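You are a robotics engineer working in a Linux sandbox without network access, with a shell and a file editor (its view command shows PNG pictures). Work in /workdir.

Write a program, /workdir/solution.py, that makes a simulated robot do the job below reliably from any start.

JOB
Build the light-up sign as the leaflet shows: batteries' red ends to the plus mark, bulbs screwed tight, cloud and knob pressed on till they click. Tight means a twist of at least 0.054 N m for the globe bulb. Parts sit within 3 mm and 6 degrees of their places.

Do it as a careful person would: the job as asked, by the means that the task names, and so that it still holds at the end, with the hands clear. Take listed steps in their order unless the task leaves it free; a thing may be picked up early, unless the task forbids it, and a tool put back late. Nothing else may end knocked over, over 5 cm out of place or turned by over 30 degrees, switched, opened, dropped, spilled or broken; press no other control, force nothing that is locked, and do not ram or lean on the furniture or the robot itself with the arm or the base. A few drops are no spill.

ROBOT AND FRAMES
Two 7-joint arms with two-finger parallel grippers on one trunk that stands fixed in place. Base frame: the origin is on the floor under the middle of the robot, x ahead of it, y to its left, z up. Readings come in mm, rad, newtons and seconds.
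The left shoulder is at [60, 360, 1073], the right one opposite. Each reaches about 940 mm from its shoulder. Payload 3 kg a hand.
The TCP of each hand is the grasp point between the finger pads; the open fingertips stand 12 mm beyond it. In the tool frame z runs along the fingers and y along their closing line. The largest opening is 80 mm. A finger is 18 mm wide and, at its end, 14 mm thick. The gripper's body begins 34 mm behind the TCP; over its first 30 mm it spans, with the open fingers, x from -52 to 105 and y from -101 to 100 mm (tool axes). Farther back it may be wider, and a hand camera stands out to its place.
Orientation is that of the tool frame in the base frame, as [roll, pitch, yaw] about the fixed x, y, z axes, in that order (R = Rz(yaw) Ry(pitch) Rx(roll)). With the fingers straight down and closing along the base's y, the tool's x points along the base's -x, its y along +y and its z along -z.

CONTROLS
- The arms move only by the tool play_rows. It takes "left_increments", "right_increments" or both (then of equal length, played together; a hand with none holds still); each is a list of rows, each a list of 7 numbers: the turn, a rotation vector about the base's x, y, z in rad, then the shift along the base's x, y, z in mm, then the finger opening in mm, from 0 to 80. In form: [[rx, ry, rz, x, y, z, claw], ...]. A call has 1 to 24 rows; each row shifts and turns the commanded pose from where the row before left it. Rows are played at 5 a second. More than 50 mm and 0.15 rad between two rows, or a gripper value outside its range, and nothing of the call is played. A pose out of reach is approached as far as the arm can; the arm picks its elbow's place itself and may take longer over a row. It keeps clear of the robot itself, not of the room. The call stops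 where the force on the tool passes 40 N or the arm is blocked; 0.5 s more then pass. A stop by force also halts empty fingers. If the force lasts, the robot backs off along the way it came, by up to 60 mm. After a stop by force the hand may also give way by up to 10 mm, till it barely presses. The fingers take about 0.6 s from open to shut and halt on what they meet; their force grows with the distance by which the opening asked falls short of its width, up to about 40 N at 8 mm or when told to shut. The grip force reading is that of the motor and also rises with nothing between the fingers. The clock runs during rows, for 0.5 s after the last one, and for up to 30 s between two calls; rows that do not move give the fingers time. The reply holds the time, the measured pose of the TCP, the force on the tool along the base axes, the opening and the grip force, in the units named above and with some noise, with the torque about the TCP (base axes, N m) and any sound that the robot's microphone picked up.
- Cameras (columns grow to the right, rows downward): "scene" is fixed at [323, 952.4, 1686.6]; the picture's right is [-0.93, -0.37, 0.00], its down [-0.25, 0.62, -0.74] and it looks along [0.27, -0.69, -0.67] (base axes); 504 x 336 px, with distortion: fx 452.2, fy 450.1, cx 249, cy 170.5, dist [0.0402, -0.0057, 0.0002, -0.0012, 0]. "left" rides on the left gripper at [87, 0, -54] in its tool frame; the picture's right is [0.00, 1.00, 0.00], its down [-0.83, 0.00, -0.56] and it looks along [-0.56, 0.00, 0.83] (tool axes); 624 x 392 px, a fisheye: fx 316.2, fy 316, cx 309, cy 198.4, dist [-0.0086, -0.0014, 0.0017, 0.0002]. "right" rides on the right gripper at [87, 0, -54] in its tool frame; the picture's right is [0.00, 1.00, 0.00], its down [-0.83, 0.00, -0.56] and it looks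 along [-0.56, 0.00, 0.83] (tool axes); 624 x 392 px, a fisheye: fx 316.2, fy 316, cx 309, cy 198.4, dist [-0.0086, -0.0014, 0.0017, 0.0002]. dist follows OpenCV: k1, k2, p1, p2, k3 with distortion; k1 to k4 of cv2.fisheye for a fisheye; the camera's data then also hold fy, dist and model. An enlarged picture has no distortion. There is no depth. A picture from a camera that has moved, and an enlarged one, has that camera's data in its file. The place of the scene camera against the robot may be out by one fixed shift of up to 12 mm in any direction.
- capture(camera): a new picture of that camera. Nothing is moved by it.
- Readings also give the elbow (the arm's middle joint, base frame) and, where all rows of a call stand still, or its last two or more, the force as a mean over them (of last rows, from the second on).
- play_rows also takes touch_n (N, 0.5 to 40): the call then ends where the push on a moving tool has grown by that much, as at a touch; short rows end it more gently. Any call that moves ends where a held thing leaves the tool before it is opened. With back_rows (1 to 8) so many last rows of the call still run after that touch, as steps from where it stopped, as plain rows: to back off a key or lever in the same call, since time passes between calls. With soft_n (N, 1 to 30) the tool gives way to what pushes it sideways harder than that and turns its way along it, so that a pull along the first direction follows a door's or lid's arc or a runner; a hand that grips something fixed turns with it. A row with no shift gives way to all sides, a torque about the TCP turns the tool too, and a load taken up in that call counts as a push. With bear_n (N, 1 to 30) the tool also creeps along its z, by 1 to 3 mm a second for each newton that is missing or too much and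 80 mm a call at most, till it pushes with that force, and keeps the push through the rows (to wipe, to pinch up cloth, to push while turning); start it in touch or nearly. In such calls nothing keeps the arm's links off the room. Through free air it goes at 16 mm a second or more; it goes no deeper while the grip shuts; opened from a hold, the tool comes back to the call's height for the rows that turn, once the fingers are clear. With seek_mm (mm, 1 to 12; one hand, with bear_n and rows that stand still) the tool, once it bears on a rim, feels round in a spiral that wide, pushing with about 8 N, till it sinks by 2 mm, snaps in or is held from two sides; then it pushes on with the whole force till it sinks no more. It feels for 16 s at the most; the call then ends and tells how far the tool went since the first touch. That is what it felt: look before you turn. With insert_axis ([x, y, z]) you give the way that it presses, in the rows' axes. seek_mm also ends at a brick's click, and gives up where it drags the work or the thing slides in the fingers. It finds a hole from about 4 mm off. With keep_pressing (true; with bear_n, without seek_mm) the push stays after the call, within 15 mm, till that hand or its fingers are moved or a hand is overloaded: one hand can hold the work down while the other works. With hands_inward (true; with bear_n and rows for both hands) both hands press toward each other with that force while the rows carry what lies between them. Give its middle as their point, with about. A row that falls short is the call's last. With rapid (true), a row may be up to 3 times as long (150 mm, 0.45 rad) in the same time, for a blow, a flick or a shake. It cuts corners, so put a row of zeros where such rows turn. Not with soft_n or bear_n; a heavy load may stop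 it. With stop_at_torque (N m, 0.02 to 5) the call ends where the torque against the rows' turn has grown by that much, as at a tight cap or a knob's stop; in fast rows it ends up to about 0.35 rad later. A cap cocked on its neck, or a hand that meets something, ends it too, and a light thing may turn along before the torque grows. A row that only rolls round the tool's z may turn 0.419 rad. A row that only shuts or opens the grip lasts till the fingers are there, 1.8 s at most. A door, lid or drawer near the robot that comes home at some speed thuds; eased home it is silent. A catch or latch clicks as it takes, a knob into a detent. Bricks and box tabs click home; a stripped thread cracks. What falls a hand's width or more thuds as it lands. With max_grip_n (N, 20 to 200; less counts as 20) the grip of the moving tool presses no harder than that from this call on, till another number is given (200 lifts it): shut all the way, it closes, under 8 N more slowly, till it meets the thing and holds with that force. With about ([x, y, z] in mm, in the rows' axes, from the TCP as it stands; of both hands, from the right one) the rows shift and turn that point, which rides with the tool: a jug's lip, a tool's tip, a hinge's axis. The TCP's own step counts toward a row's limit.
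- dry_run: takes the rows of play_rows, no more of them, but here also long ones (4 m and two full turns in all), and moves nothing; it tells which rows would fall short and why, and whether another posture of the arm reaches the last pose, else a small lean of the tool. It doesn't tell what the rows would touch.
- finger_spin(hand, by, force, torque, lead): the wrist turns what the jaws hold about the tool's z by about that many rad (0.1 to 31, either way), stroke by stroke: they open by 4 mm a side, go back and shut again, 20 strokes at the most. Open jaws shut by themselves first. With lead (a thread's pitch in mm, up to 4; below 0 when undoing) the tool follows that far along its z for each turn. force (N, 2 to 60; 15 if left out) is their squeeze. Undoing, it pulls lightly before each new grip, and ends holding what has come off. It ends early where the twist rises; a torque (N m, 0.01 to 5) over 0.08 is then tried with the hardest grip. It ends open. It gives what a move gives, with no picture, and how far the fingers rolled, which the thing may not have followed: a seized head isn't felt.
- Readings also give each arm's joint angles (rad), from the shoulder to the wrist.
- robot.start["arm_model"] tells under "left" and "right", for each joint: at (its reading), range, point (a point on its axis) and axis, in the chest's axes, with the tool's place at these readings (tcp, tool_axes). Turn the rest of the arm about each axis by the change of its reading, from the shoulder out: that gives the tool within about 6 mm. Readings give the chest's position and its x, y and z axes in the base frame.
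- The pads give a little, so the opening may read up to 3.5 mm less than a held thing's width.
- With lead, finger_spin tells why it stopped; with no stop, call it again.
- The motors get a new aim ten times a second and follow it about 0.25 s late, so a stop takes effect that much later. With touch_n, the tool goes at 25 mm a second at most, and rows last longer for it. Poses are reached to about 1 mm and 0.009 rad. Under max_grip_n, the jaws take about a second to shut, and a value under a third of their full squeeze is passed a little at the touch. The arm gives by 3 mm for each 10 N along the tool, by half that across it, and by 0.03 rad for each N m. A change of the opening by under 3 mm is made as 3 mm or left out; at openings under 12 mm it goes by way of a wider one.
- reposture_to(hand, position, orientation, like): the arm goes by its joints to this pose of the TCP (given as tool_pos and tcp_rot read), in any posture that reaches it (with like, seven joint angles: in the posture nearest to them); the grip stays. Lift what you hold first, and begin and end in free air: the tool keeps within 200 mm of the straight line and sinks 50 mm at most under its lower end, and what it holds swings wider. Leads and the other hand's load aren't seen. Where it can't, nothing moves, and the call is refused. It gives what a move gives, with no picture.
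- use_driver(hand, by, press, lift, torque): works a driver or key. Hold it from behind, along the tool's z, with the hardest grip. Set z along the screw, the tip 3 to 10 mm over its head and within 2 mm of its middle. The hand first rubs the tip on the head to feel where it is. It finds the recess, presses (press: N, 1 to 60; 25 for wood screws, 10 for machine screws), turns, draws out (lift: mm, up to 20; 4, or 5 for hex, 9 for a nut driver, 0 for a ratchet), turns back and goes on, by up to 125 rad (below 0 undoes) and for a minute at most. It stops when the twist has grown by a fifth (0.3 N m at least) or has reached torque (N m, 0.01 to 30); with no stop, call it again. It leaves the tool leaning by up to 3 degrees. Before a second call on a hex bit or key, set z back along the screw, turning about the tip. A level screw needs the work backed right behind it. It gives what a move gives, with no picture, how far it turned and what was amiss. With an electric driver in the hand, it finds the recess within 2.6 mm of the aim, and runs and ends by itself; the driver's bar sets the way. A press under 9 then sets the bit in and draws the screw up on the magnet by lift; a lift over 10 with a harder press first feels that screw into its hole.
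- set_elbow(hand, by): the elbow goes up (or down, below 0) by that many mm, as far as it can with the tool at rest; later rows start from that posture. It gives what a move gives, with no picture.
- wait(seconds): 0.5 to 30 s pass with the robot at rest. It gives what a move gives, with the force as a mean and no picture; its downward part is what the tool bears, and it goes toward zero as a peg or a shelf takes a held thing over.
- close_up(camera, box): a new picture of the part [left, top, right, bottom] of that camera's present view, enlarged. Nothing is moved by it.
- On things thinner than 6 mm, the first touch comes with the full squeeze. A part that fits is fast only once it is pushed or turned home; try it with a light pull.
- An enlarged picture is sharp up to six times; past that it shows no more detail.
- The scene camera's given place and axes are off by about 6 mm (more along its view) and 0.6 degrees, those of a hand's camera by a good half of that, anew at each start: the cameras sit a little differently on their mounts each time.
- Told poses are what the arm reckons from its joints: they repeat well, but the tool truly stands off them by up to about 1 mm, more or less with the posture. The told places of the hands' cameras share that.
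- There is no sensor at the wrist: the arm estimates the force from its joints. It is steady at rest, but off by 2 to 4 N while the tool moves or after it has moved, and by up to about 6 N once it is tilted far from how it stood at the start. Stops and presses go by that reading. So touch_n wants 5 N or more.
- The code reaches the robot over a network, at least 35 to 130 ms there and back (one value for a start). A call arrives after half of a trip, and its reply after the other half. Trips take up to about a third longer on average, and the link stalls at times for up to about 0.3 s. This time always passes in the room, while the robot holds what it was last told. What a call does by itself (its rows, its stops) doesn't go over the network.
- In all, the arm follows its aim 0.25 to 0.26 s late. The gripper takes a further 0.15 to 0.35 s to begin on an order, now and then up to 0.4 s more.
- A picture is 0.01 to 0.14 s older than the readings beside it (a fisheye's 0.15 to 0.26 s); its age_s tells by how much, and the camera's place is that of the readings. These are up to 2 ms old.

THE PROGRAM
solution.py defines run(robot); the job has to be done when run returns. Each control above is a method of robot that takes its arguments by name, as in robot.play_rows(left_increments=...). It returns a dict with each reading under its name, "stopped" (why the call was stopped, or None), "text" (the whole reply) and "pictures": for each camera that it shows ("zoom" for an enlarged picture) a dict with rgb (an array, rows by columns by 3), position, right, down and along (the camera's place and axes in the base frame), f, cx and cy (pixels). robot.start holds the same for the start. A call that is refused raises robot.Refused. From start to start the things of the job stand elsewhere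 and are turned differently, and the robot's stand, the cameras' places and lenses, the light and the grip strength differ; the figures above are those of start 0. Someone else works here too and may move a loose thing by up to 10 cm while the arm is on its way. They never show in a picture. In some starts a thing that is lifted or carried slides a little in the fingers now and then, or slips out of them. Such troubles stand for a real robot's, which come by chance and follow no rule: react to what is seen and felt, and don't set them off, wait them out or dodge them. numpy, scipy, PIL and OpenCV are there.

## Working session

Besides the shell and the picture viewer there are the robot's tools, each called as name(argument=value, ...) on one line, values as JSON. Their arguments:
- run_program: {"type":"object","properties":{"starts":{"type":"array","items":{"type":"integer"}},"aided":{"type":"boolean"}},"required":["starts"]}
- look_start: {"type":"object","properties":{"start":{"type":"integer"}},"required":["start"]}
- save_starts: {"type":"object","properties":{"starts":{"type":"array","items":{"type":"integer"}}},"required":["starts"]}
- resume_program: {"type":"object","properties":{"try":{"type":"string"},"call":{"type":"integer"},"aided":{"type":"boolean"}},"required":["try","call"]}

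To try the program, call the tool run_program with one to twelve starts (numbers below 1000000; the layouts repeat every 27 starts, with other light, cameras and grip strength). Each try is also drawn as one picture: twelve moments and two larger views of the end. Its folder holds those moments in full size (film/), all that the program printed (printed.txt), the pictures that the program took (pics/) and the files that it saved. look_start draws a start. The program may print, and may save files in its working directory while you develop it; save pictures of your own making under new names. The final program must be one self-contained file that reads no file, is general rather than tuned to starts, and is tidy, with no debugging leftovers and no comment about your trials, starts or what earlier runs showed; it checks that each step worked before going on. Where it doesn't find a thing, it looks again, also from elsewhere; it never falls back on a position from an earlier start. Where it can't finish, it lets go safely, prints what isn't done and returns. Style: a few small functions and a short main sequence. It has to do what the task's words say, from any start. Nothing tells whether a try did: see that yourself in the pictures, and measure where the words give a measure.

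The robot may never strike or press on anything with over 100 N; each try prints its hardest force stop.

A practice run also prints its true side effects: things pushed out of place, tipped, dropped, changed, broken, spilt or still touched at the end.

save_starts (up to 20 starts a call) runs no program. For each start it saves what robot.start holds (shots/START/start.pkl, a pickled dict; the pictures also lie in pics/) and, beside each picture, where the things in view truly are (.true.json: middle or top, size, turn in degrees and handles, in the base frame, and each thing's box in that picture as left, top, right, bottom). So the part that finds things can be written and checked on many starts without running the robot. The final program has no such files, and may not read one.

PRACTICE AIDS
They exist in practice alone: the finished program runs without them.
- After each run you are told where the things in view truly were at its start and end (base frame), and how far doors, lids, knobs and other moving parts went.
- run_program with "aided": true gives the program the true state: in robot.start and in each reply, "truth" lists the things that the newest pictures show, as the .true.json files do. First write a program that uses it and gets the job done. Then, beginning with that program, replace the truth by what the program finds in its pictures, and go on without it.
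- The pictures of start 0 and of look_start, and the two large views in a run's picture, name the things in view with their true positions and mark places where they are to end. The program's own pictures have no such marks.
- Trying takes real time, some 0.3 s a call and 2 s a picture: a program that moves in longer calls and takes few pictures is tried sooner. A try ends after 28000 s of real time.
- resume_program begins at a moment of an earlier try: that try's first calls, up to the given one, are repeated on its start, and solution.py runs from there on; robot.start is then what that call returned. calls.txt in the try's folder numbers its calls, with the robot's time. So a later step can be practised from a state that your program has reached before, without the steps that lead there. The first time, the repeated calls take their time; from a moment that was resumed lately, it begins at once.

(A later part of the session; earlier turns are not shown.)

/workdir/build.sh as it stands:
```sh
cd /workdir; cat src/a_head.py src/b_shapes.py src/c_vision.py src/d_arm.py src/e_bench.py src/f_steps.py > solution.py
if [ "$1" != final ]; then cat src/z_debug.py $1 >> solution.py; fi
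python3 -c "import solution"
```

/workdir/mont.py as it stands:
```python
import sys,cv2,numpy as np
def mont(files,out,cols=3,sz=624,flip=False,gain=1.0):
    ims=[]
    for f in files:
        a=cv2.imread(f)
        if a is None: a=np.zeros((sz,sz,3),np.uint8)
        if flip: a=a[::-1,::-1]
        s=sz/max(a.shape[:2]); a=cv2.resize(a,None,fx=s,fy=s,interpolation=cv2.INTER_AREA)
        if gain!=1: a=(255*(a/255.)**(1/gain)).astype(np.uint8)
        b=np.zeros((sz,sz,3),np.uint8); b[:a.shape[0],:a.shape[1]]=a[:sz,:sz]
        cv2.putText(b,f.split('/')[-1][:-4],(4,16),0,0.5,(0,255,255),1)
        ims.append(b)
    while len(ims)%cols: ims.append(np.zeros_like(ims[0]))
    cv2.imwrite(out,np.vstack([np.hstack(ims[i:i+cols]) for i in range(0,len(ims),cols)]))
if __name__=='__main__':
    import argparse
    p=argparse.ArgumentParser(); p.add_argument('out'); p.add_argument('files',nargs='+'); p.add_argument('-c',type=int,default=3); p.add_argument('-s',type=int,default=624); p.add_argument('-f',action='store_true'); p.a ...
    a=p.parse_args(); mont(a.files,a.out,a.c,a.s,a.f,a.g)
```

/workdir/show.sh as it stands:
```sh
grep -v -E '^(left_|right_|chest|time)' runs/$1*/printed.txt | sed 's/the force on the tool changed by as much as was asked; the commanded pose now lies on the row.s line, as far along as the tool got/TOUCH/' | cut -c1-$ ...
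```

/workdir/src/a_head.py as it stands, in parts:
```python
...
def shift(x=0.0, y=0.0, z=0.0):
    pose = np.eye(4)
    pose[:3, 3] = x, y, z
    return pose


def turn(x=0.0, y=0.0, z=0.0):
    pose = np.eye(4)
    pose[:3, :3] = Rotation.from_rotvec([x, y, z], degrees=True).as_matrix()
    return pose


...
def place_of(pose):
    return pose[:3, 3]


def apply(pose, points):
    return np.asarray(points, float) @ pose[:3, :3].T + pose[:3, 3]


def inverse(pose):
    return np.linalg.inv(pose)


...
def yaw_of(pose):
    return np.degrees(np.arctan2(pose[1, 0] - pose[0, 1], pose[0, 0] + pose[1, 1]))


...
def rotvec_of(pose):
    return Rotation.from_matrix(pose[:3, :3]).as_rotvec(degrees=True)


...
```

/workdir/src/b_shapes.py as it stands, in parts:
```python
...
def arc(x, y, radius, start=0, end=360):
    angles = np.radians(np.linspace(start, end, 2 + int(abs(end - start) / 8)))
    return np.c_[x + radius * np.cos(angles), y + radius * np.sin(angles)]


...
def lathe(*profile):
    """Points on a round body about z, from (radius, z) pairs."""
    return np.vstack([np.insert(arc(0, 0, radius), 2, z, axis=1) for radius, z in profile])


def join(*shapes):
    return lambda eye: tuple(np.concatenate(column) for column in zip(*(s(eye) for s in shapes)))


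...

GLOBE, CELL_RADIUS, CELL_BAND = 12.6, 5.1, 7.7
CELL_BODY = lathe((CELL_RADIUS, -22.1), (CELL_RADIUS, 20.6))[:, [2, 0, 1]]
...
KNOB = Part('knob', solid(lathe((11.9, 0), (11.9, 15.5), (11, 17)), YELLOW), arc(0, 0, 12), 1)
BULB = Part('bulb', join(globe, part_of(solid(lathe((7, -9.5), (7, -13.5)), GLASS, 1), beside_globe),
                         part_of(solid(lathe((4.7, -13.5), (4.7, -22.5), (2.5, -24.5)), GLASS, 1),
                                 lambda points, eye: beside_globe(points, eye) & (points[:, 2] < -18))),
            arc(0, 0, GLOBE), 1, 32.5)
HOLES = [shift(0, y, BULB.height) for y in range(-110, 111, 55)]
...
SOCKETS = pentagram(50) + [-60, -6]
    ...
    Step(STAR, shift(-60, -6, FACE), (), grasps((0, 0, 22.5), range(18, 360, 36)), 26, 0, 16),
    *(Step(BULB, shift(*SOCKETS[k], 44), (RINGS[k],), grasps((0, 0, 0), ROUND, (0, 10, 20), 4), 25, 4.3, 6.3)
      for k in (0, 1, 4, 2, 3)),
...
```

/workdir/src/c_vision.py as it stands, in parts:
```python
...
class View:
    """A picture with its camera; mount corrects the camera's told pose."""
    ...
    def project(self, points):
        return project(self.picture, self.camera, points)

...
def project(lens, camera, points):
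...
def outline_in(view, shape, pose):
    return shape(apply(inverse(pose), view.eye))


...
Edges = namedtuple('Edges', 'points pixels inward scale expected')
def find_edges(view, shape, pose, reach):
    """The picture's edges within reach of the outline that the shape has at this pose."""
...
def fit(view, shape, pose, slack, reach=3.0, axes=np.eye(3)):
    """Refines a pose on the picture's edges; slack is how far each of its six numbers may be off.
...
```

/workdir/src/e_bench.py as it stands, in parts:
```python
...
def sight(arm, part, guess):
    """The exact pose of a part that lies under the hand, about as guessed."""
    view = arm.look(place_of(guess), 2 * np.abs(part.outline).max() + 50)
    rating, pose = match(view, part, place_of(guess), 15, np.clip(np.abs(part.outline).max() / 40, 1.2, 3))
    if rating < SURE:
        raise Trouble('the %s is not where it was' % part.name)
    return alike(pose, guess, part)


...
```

```bash
cd /workdir && sh show.sh 012 260 | tail -n +151 | head -30; ls runs/012_start2 | head -20; python3 mont.py /tmp/m.png runs/012_start2/0{44,45,46,48,49,53,60,65,64}_*.jpg -c 3 -s 500
```

```text
   816.6 _run_code>fit_part>screw (707.5 278.3 786.8 | -1.0 -0.0 -99.3) F[-0.9 -0.9 -0.3] op 37.2: fingers rolled: 15.481 / strokes: 7 / stopped: the twist at the wrist rose to the torque asked for
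   829.0 _run_code>fit_part>screw (707.5 278.6 786.7 | -1.1 -0.2 -111.2) F[-1.5 -0.9  0.3] op 36.4: fingers rolled: 0.035 / strokes: 2 / stopped: the twist at the wrist rose to the torque asked for
   072_offset_at_seat screw>offset_at_seat>sight_board 1.00 (747.0 185.8 740.4 | 0.0 0.0 -94.4) d (0.2 0.1 0.0 | 0.0 0.0 0.1)
   072_offset_at_seat fit_part>screw>offset_at_seat 0.82 (707.4 277.7 784.4 | 0.0 0.0 -94.4) d (0.8 0.1 0.0 | 0.0 0.0 0.0)
832.3 offset_at_seat 0.80 [0.2s]
837.0 survey board(746 185 -94) holder(623 -35 89) rest(598 76 93) knob(584 18 -0) [1.9s]
837.0 choose_grasp bulb (733.5 -36.9 776.9 | 0.0 0.0 -75.9) roll -0 short 0 seat (702.3 218.8 788.4 | 0.0 0.0 -49.4) short 0 [0.1s]
   074_sight pick>sight>match 0.91 (741.5 -36.9 772.9 | 0.0 0.0 0.1) d (-1.3 -0.0 0.0 | 0.0 0.0 0.1)
   075_hold _run_code>fit_part>pick 0.67 (742.6 -38.2 772.9 | 0.0 0.0 89.1) d (1.6 0.7 0.0 | 0.0 0.0 0.0)
847.6 pick bulb hold (1.6 -0.2 -4.6 | 0.1 -0.1 165.3) op 23.1 [0.3s]
   076_hold fit_part>insert>check_hold 0.76 (700.5 220.3 862.6 | 2.0 -5.7 115.7) d (-1.6 0.1 1.1 | -0.4 6.0 -0.0)
852.3 check_hold SLID (1.6 0.3 1.1 | 1.9 -5.7 0.0) [0.1s]
   077_insert fit_part>insert>sight_board 0.57 (747.0 185.8 740.4 | 0.0 0.0 -94.4) d (-0.2 -0.9 0.0 | 0.0 0.0 -0.6)
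   862.4 insert>feel>move (702.9 220.6 796.9 | 0.5 -6.0 -49.6) F[-1.4 -0.6  0.2] op 23.1: stopped in row 8 (left hand): TOUCH
   864.3 insert>feel>move (702.3 220.3 793.3 | 0.2 -6.4 -50.0) F[-2.3  0.   1.8] op 23.1: stopped in row 5 (left hand): TOUCH
865.5 insert bulb at (-2.9 -0.8 4.3 | -1.8 6.0 -0.3) [0.3s]
   078_offset_at_seat fit_part>offset_at_seat>sight_board 0.74 (746.6 187.1 740.4 | 0.0 0.0 -94.5) d (-0.0 -0.4 0.0 | 0.0 0.0 0.3)
   078_offset_at_seat _run_code>fit_part>offset_at_seat 0.82 (703.4 219.7 788.7 | 0.0 0.0 -94.5) d (1.6 -0.4 0.0 | 0.0 0.0 0.0)
868.6 offset_at_seat 1.68 [0.2s]
   948.0 _run_code>fit_part>screw (701.4 220.1 787.6 | 0.6 -0.3 -100.9) F[-2.4  0.1  1.3] op 36.4: fingers rolled: 15.481 / strokes: 7 / stopped: the twist at the wrist rose to the torque asked for
   960.9 _run_code>fit_part>screw (701.0 219.6 787.2 | 0.2 -0.3 -118.9) F[-0.5 -0.1  1.6] op 36.6: fingers rolled: 0.209 / strokes: 2 / stopped: the twist at the wrist rose to the torque asked for
   079_offset_at_seat screw>offset_at_seat>sight_board 0.64 (745.3 186.5 740.4 | 0.0 0.0 -94.1) d (-0.9 -0.3 0.0 | 0.0 0.0 0.2)
   079_offset_at_seat fit_part>screw>offset_at_seat 0.88 (700.9 219.4 784.4 | 0.0 0.0 -94.1) d (0.9 0.3 0.0 | 0.0 0.0 0.0)
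964.0 offset_at_seat 0.98 [0.2s]
968.7 survey board(744 185 -94) holder(630 -35 89) rest(598 76 93) knob(584 18 -0) [0.4s]
968.7 choose_grasp knob (584.0 18.4 758.4 | 0.0 0.0 -90.3) roll -12 short 0 seat (788.3 68.8 775.7 | 0.0 0.0 -64.1) short 0 [0.0s]
   081_sight pick>sight>match 0.99 (584.7 19.9 740.4 | 0.0 0.0 1.8) d (-0.2 -0.5 0.0 | 0.0 0.0 1.8)
   082_hold _run_code>fit_part>pick 0.90 (585.3 19.9 740.4 | 0.0 0.0 -0.2) d (-0.0 0.6 0.0 | 0.0 0.0 -0.0)
979.1 pick knob hold (-0.3 0.0 -18.5 | 0.1 0.3 90.1) op 22.4 [0.2s]
   083_hold fit_part>insert>check_hold 0.89 (788.2 68.1 847.8 | 1.2 0.2 25.9) d (-0.2 0.1 -0.2 | -0.0 1.2 0.0)
001_survey.jpg
001_survey.pkl
002_calibrate.jpg
002_calibrate.pkl
003_calibrate.jpg
003_calibrate.pkl
004_calibrate.jpg
004_calibrate.pkl
005_calibrate.jpg
005_calibrate.pkl
006_calibrate.jpg
006_calibrate.pkl
007_survey.jpg
007_survey.pkl
008_sight.jpg
008_sight.pkl
009_hold.jpg
009_hold.pkl
010_hold.jpg
010_hold.pkl
```

View /tmp/m.png

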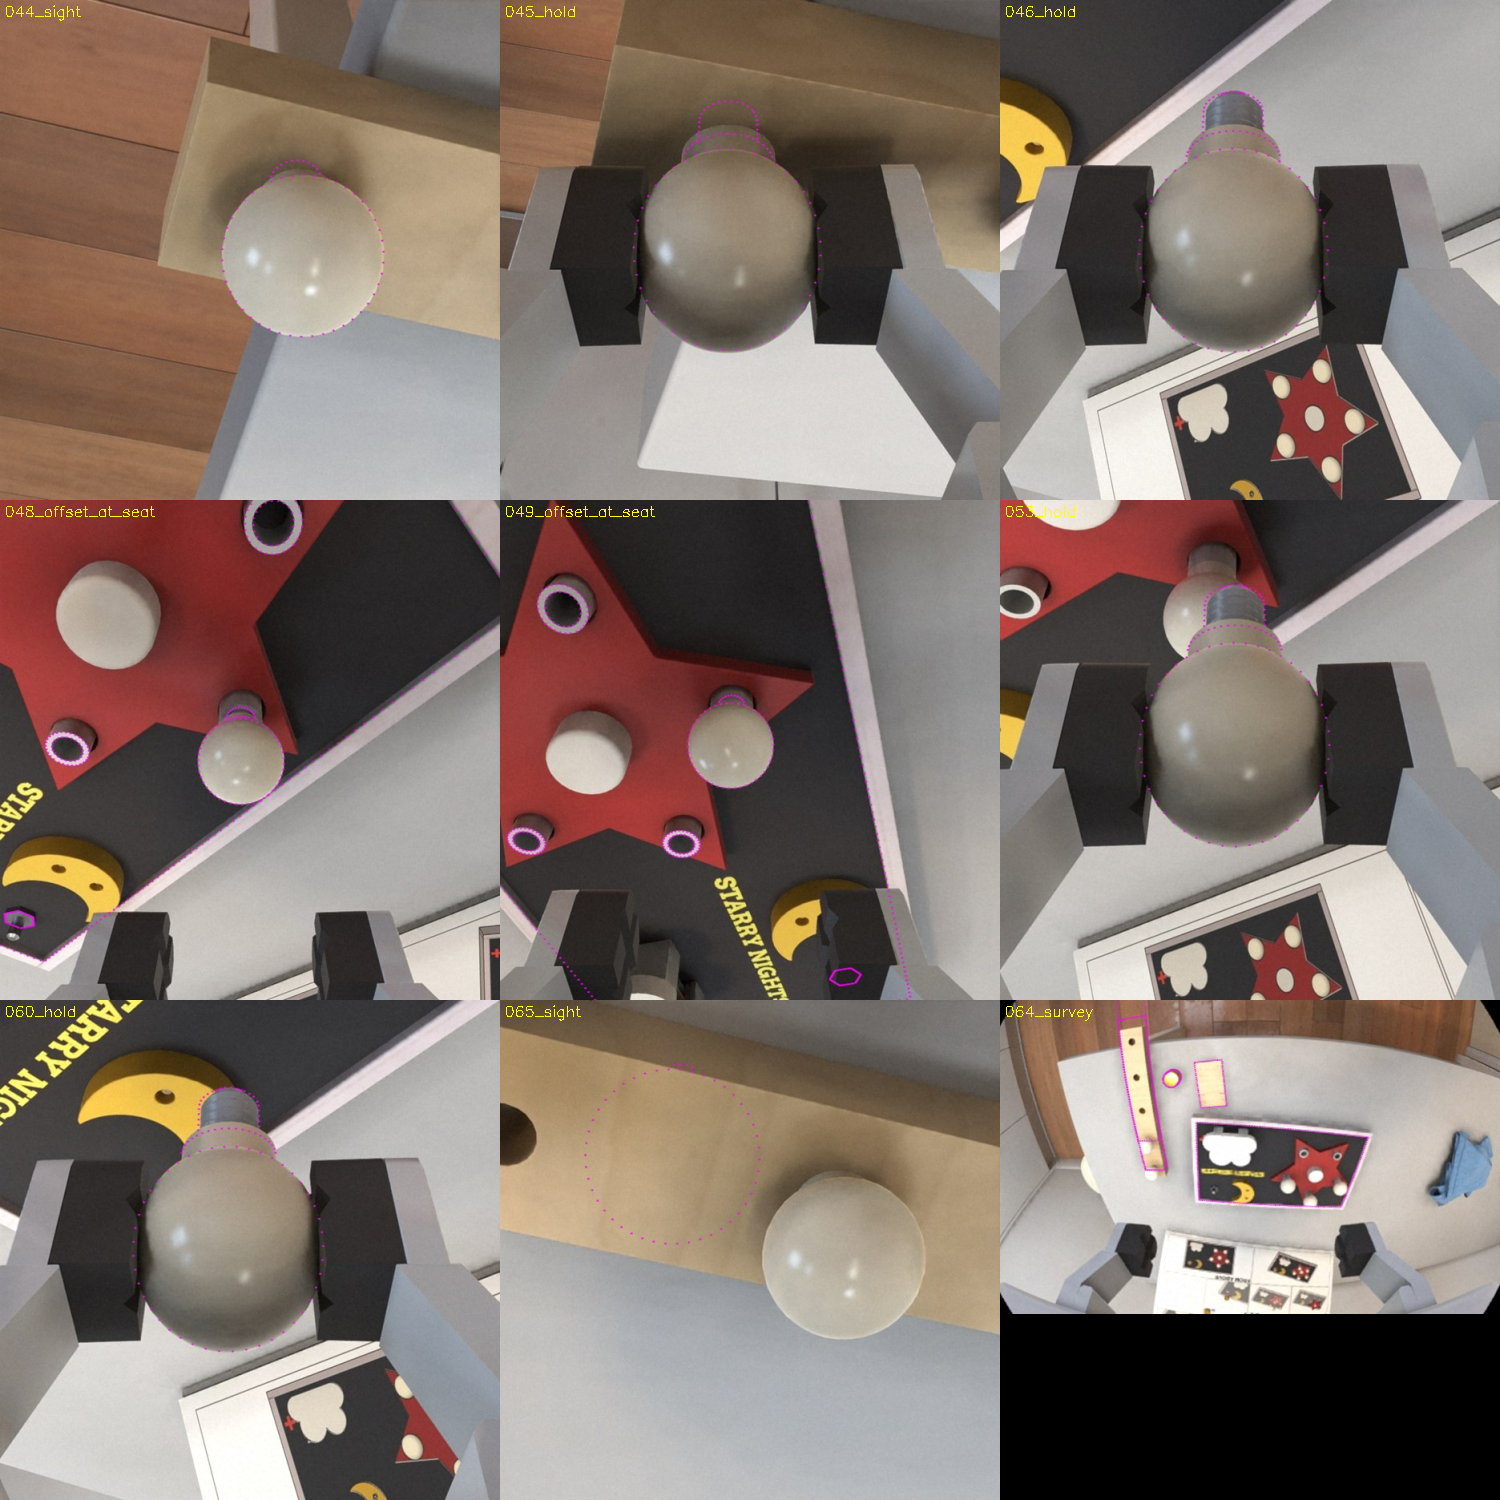

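```bash
cd /workdir && cat > off.py <<'EOF'
"""offline helpers: loads solution without the debug tail"""
import pickle, glob, numpy as np, cv2, sys, types
src=''.join(open('/workdir/src/'+f).read() for f in sorted(__import__('os').listdir('/workdir/src')) if f[0] in 'abcdefgh' and f.endswith('.py'))
S=types.ModuleType('S'); sys.modules['S']=S; exec(compile(src,'S','exec'),S.__dict__)
from S import *
np.set_printoptions(precision=2, suppress=True, linewidth=200)
def pp(p): return '(%.1f %.1f %.1f | %.1f %.1f %.1f)'%(*place_of(p), *rotvec_of(turn(z=-yaw_of(p))@p)[:2], yaw_of(p))
def load(run,n):
    f=glob.glob('/workdir/runs/%s*/%03d_*.pkl'%(run,n))[0]
    return loadf(f)
def loadf(f):
    d=pickle.load(open(f,'rb')); d['pic']['rgb']=cv2.imdecode(d['pic']['rgb'],1)
    v=View(d['pic'],d['mount']); v.hand=d['hand']; v.name=f; return v
def draw(v,items,out=None,scale=1):
    im=cv2.resize(v.picture['rgb'][:,:,::-1],None,fx=scale,fy=scale,interpolation=cv2.INTER_CUBIC)
    for shape,pose in items:
        for u in v.project(apply(pose,outline_in(v,shape,pose)[0])):
            u=(u+.5)*scale-.5
            if abs(u).max()<4000: cv2.circle(im,(int(u[0]*16),int(u[1]*16)),12,(255,0,255),-1,cv2.LINE_AA,4)
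    if out: cv2.imwrite(out,im)
    return im
EOF
python3 - <<'EOF'
from off import *
import json
t=json.load(open(glob.glob('/workdir/shots/2/pics/*scene.true.json')[0]))
for x in (t if isinstance(t,list) else t.get('things',t)): print(x)
# rectify held bulb on the plane through its axis perpendicular to hand x
ims=[]
for n,z in ((46,-3.7),(53,-4.4),(60,-3.6),(69,-3.8),(76,-4.6)):
    v=load('012',n)
    p,q=fit(v,globe,v.hand@shift(0,0,z),[3,2,0.01,0,0,0],3,v.hand[:3,:3])
    p2,q2=fit(v,globe,v.hand@shift(0,0,z),[3,2,3,0,0,0],3,v.hand[:3,:3])
    print(n,pp(inverse(v.hand)@p),q,pp(inverse(v.hand)@p2),q2, apply(inverse(v.hand),v.eye))
    ims.append(draw(v,[(BULB.shape,p)],scale=2)[100:500,250:750])
cv2.imwrite('/tmp/m.png',np.vstack([np.hstack(ims[:3]),np.hstack(ims[3:]+[ims[0]*0])]))
EOF
```

```text
{'name': 'sign board', 'centre': [766.0, 85.0, 757.0], 'size': [300.0, 180.0, 35.0], 'yaw': -89.0, 'tilt': 0, 'foot_top_z': [740.0, 775.0], 'box': [179, 131, 261, 232]}
{'name': 'large star', 'centre': [795.0, 355.0, 751.0], 'size': [148.0, 141.0, 22.0], 'yaw': -92.0, 'tilt': 0, 'foot_top_z': [740.0, 762.0], 'box': [162, 241, 224, 303]}
{'name': 'crescent moon', 'centre': [637.0, 379.0, 745.0], 'size': [40.0, 52.0, 11.0], 'yaw': -107.0, 'tilt': 0, 'foot_top_z': [740.0, 751.0], 'box': [246, 279, 269, 301]}
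{'name': 'globe bulb', 'centre': [581.0, -136.0, 767.0], 'size': [25.0, 25.0, 37.0], 'yaw': -90.0, 'tilt': 0, 'foot_top_z': [748.0, 785.0], 'box': [292, 115, 300, 124]}
{'name': 'globe bulb', 'centre': [636.0, -136.0, 767.0], 'size': [25.0, 25.0, 37.0], 'yaw': -90.0, 'tilt': 0, 'foot_top_z': [748.0, 785.0], 'box': [274, 114, 282, 123]}
{'name': 'globe bulb', 'centre': [691.0, -136.0, 767.0], 'size': [25.0, 25.0, 37.0], 'yaw': -90.0, 'tilt': 0, 'foot_top_z': [748.0, 785.0], 'box': [256, 111, 264, 121]}
{'name': 'globe bulb', 'centre': [746.0, -137.0, 767.0], 'size': [25.0, 25.0, 37.0], 'yaw': -90.0, 'tilt': 0, 'foot_top_z': [748.0, 785.0], 'box': [238, 110, 247, 119]}
{'name': 'globe bulb', 'centre': [801.0, -137.0, 767.0], 'size': [25.0, 25.0, 37.0], 'yaw': -90.0, 'tilt': 0, 'foot_top_z': [748.0, 785.0], 'box': [220, 108, 229, 117]}
{'name': 'small battery', 'centre': [578.0, 75.0, 751.0], 'size': [44.0, 10.0, 11.0], 'yaw': -87.0, 'tilt': 0, 'foot_top_z': [745.0, 756.0], 'box': [290, 175, 294, 190]}
{'name': 'small battery', 'centre': [620.0, 77.0, 751.0], 'size': [44.0, 10.0, 11.0], 'yaw': -87.0, 'tilt': 0, 'foot_top_z': [745.0, 756.0], 'box': [274, 174, 278, 189]}
{'name': 'cloud cover', 'centre': [599.0, 206.0, 747.0], 'size': [80.0, 53.0, 14.0], 'yaw': -76.0, 'tilt': 0, 'foot_top_z': [740.0, 754.0], 'box': [269, 209, 292, 239]}
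{'name': 'dimmer knob', 'centre': [584.0, 20.0, 748.0], 'size': [24.0, 24.0, 17.0], 'yaw': -54.0, 'tilt': 0, 'foot_top_z': [740.0, 757.0], 'box': [286, 162, 295, 171]}
{'name': 'bulb holder', 'centre': [691.0, -136.0, 749.0], 'size': [36.0, 260.0, 19.0], 'yaw': -90.0, 'tilt': 0, 'foot_top_z': [740.0, 759.0], 'box': [217, 110, 303, 132]}
{'name': 'battery rest', 'centre': [599.0, 76.0, 744.0], 'size': [40.0, 72.0, 8.0], 'yaw': -87.0, 'tilt': 0, 'foot_top_z': [740.0, 747.0], 'box': [270, 176, 297, 191]}
46 (0.4 0.1 -3.7 | 0.0 0.0 0.0) 0.8913043478260869 (-0.6 0.1 -2.9 | 0.0 0.0 0.0) 0.8260869565217391 [-83.66   1.33  53.29]
53 (1.3 0.2 -4.4 | 0.0 0.0 0.0) 0.9347826086956522 (0.6 0.2 -4.0 | 0.0 0.0 0.0) 0.8913043478260869 [-83.15   1.5   53.46]
60 (2.2 0.4 -3.6 | 0.0 -0.0 -0.0) 0.7608695652173914 (0.8 0.2 -2.7 | 0.0 -0.0 -0.0) 0.8260869565217391 [-83.25   1.45  53.69]
69 (0.6 0.4 -3.8 | -0.0 0.0 0.0) 0.8260869565217391 (-0.3 0.3 -3.1 | -0.0 0.0 0.0) 0.8913043478260869 [-83.68   1.54  53.45]
76 (1.7 -0.1 -4.6 | 0.0 -0.0 0.0) 0.9782608695652174 (0.7 -0.0 -3.9 | 0.0 -0.0 0.0) 0.9130434782608695 [-83.59   1.24  53.69]
```

View /tmp/m.png

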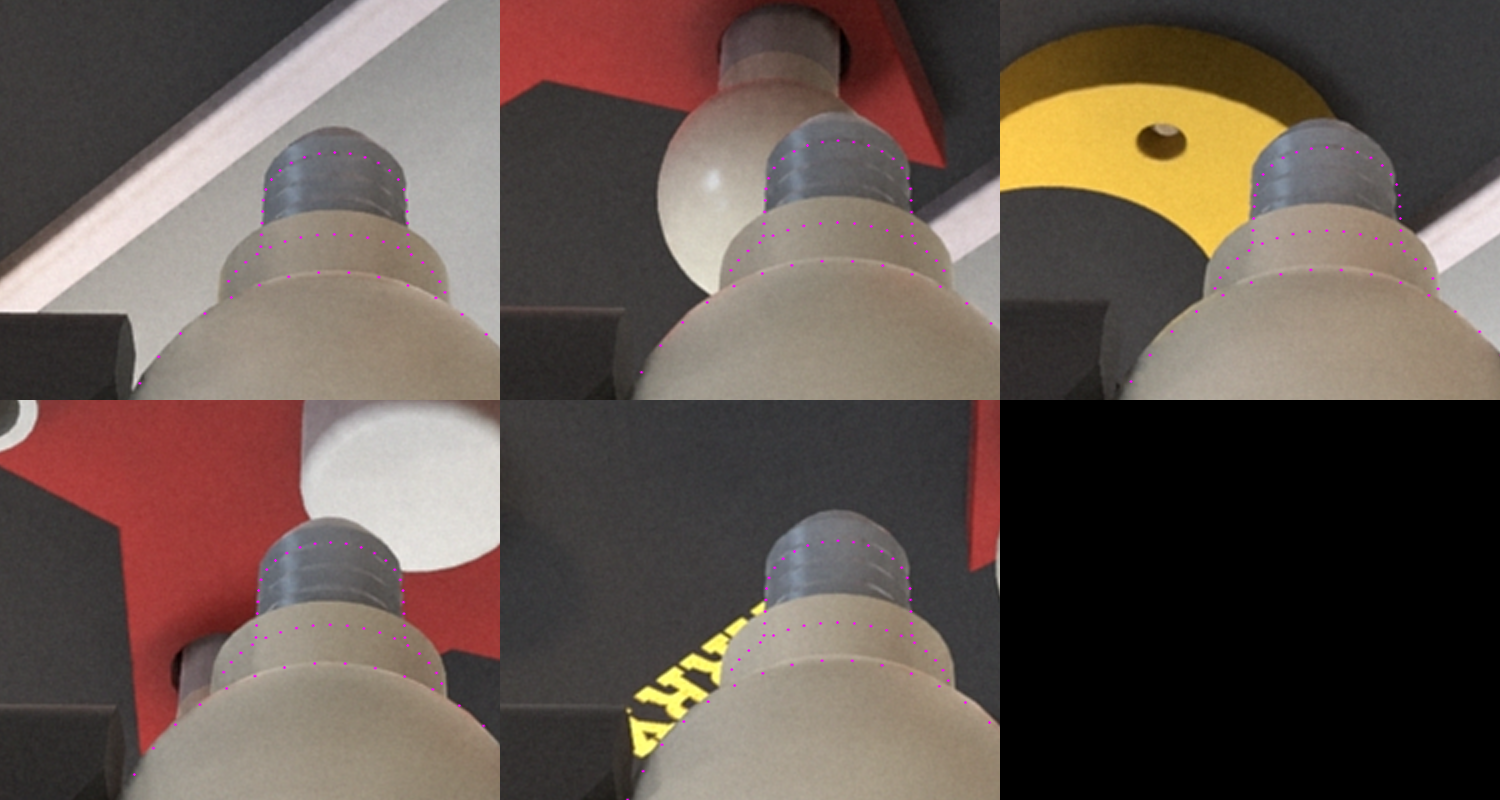

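```bash
cd /workdir && cat > fb.py <<'EOF'
from off import *
def ell(rh,rv):
    th=np.radians(np.arange(-90,91,4)); return lathe(*[(rh*np.cos(t)+1e-3,rv*np.sin(t)) for t in th])
# globe from two views in the holder
for a,b,xy in ((44,45,(521.6,-33.9)),(51,52,(576.3,-33.7)),(58,59,(631.1,-34.8)),(67,68,(687.1,-35.3)),(74,75,(741.5,-36.9))):
    va,vb=load('012',a),load('012',b)
    p0=shift(*xy,773.5)
    E=[]
    for v in (va,vb):
        p,q=fit(v,globe,p0,[3,3,0.01,0,0,0],3)
        e=find_edges(v,globe,p,0.8)
        if v is vb:
            loc=apply(inverse(v.hand)@p,e.points); keep=abs(loc[:,1])<9.5
            e=Edges(*[c[keep] for c in e[:4]],0)
        E.append(e)
    def err(x):
        out=[]
        for k,(v,e) in enumerate(zip((va,vb),E)):
            c=np.array(x[:3])+(k*x[5])*v.hand[:3,1]
            # ray distance in scaled space
            px=e.pixels; L=v.picture
            d=np.c_[(px[:,0]-L['cx'])/L['f'],(px[:,1]-L['cy'])/L.get('fy',L['f']),np.ones(len(px))]@v.camera[:3,:3].T
            s=np.array([1,1,x[3]/x[4]]); d=d*s; o=(c-v.eye)*s
            out.append(np.linalg.norm(np.cross(d,o),axis=1)/np.linalg.norm(d,axis=1)-x[3])
        return np.concatenate(out)
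    r=least_squares(err,[*xy,773.5,12.5,12.5,0],loss='soft_l1',f_scale=0.05)
    print(r.x, np.median(abs(r.fun)), apply(inverse(vb.hand),r.x[:3]))
EOF
python3 fb.py
```

```text
[521.34 -33.37 773.74  12.56  12.57  -0.45] 0.023711232375262625 [-1.04  0.49 -2.86]
[576.02 -33.   774.05  12.55  12.46   0.47] 0.026599479182172203 [-0.64 -0.44 -3.24]
[630.66 -33.69 774.55  12.47  12.41   0.59] 0.024842619462441817 [-0.62 -0.4  -1.95]
[686.76 -34.42 774.22  12.52  12.4    0.29] 0.024736299493504532 [-1.01  0.02 -2.48]
[741.16 -35.76 774.61  12.5   12.3    0.95] 0.030073643452206866 [-1.12 -1.   -2.89]
```

```bash
cd /workdir && python3 - <<'EOF'
import re
p='src/b_shapes.py'; s=open(p).read()
s=s.replace("GLOBE, CELL_RADIUS, CELL_BAND = 12.6, 5.1, 7.7","GLOBE, CELL_RADIUS, CELL_BAND = 12.5, 5.1, 7.7")
s=s.replace("lathe((7, -9.5), (7, -13.5))","lathe((7, -9.5), (7, -15))")
s=s.replace("lathe((4.7, -13.5), (4.7, -22.5), (2.5, -24.5))","lathe((4.7, -15), (4.7, -24), (2.5, -26))")
s=s.replace("(points[:, 2] < -18)","(points[:, 2] < -20)")
s=s.replace("arc(0, 0, GLOBE), 1, 32.5)","arc(0, 0, GLOBE), 1, 34)")
s=s.replace("shift(*SOCKETS[k], 44)","shift(*SOCKETS[k], 45.2)")
open(p,'w').write(s)
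EOF
python3 - <<'EOF'
from off import *
ims=[]
for n,z in ((46,-2.86),(53,-3.24),(60,-2.2),(69,-2.48),(76,-2.89)):
    v=load('012',n)
    p,q=fit(v,BULB.shape,v.hand@shift(-0.8,0,z),[3,1,3,2,6,0],4,v.hand[:3,:3])
    p2,q2=fit(v,globe,v.hand@shift(0,0,z),[3,2,.01,0,0,0],3,v.hand[:3,:3])
    print(n,pp(inverse(v.hand)@p),q,pp(inverse(v.hand)@p2),q2)
    ims.append(draw(v,[(BULB.shape,p2)],scale=2)[100:500,250:750])
cv2.imwrite('/tmp/m.png',np.vstack([np.hstack(ims[:3]),np.hstack(ims[3:]+[ims[0]*0])]))
EOF
```

```text
46 (-1.3 0.1 -2.4 | -0.2 0.0 -0.0) 0.9010989010989011 (-0.6 0.2 -2.9 | 0.0 0.0 0.0) 0.8478260869565217
53 (-0.1 0.2 -3.5 | -0.1 0.7 0.0) 0.9230769230769231 (-0.5 0.3 -3.2 | 0.0 0.0 0.0) 0.8478260869565217
60 (0.1 0.1 -2.3 | -0.2 0.6 -0.0) 0.9010989010989011 (0.0 0.2 -2.2 | 0.0 -0.0 -0.0) 0.8043478260869565
69 (-1.0 0.3 -2.6 | 0.2 0.4 0.0) 0.9340659340659341 (-1.1 0.3 -2.5 | -0.0 0.0 0.0) 0.8913043478260869
76 (-0.6 -0.1 -3.1 | -0.2 0.5 -0.0) 0.8791208791208791 (-0.9 -0.1 -2.9 | 0.0 -0.0 0.0) 0.7391304347826086
```

View /tmp/m.png

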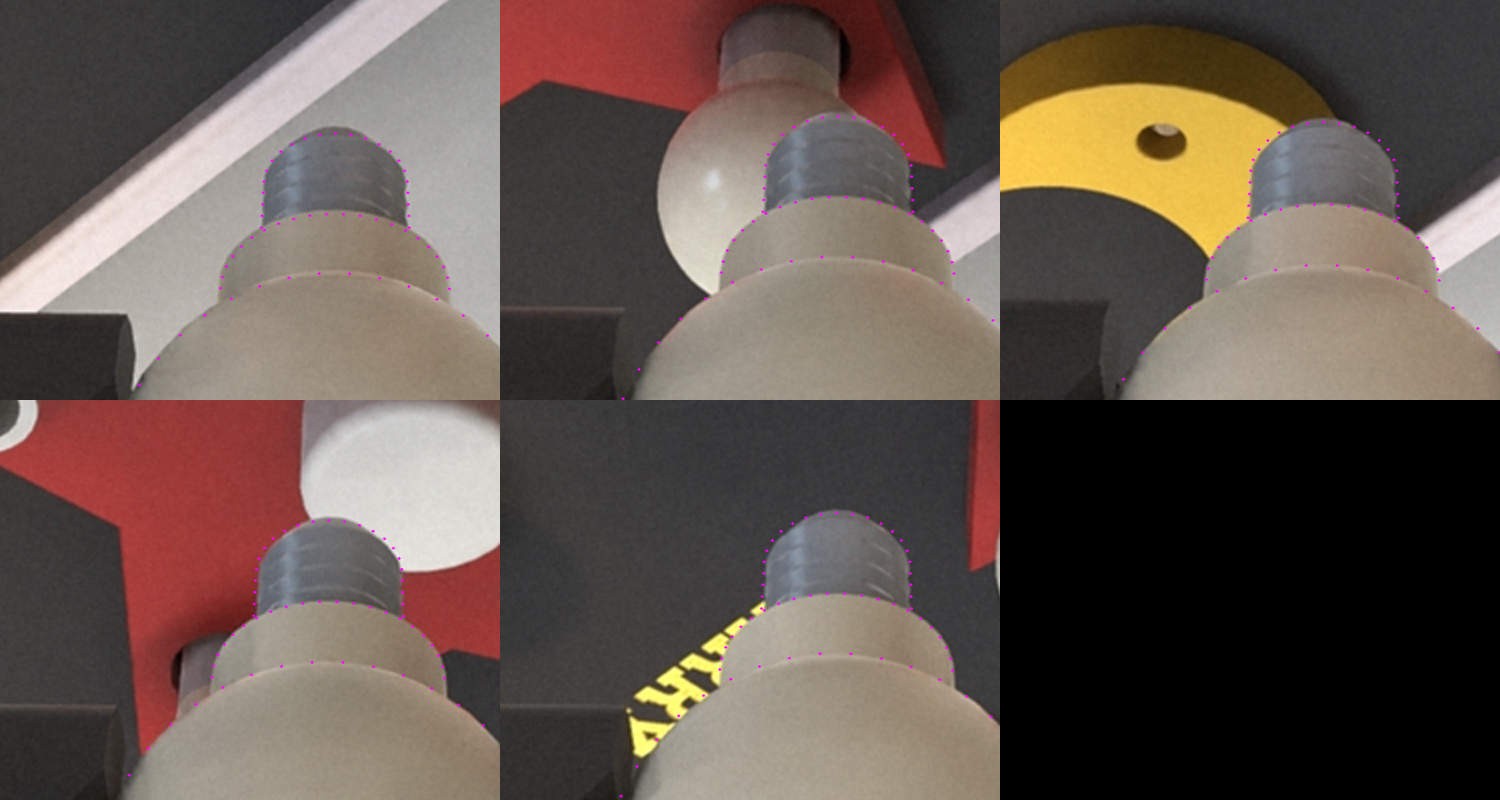

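```bash
cd /workdir && sed -i 's/(4.7, -24), (2.5, -26)/(4.7, -23.6), (2.9, -26)/' src/b_shapes.py && python3 mont.py /tmp/m.png runs/012_start2/0{29,30,31,32,36,37,10,22,83}_*.jpg -c 3 -s 500
```

```text
(no output)
```

View /tmp/m.png

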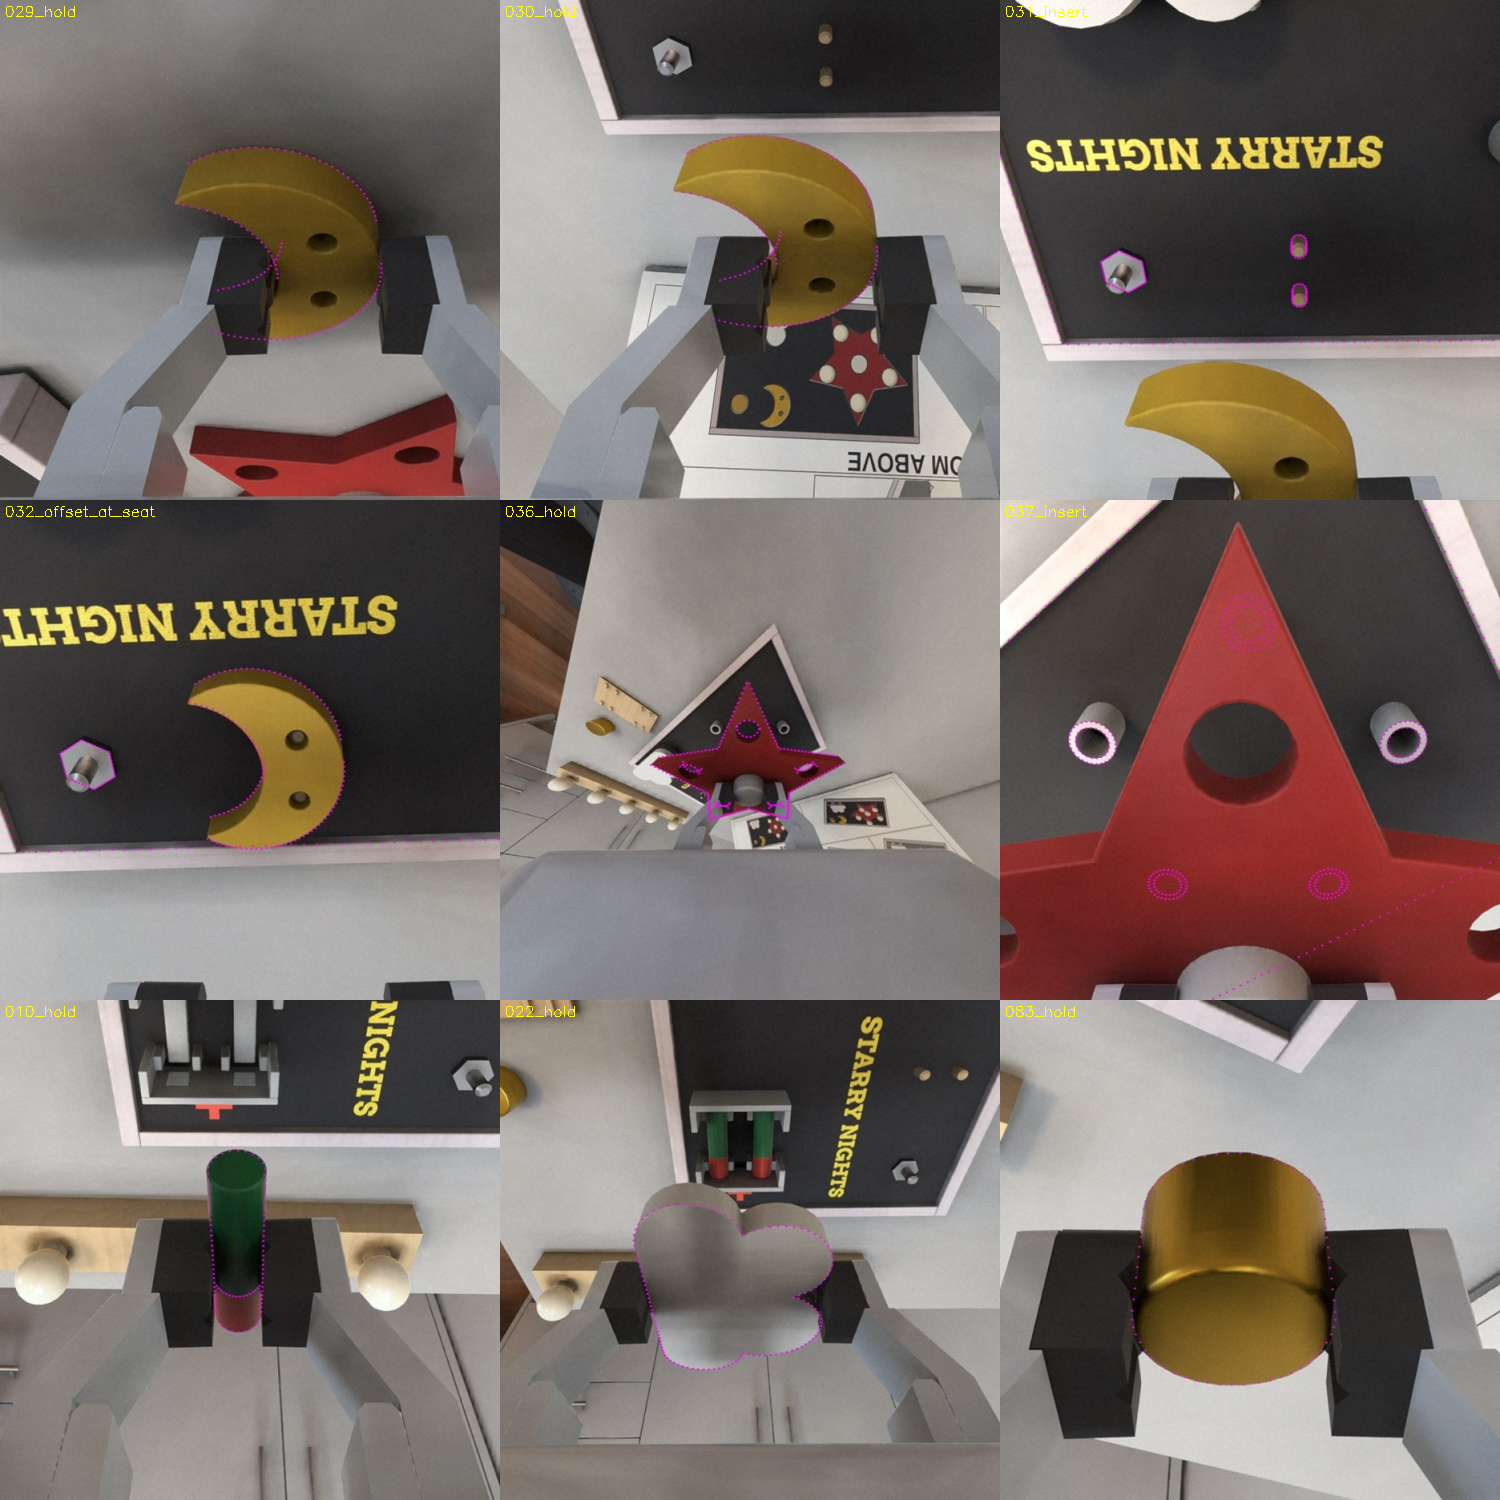

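```bash
cd /workdir && sed -i 's/rating, pose = match(view, part, place_of(guess), 15,/rating, pose = match(view, part, place_of(guess), 24,/' src/e_bench.py && sh build.sh
```

```text
(no output)
```

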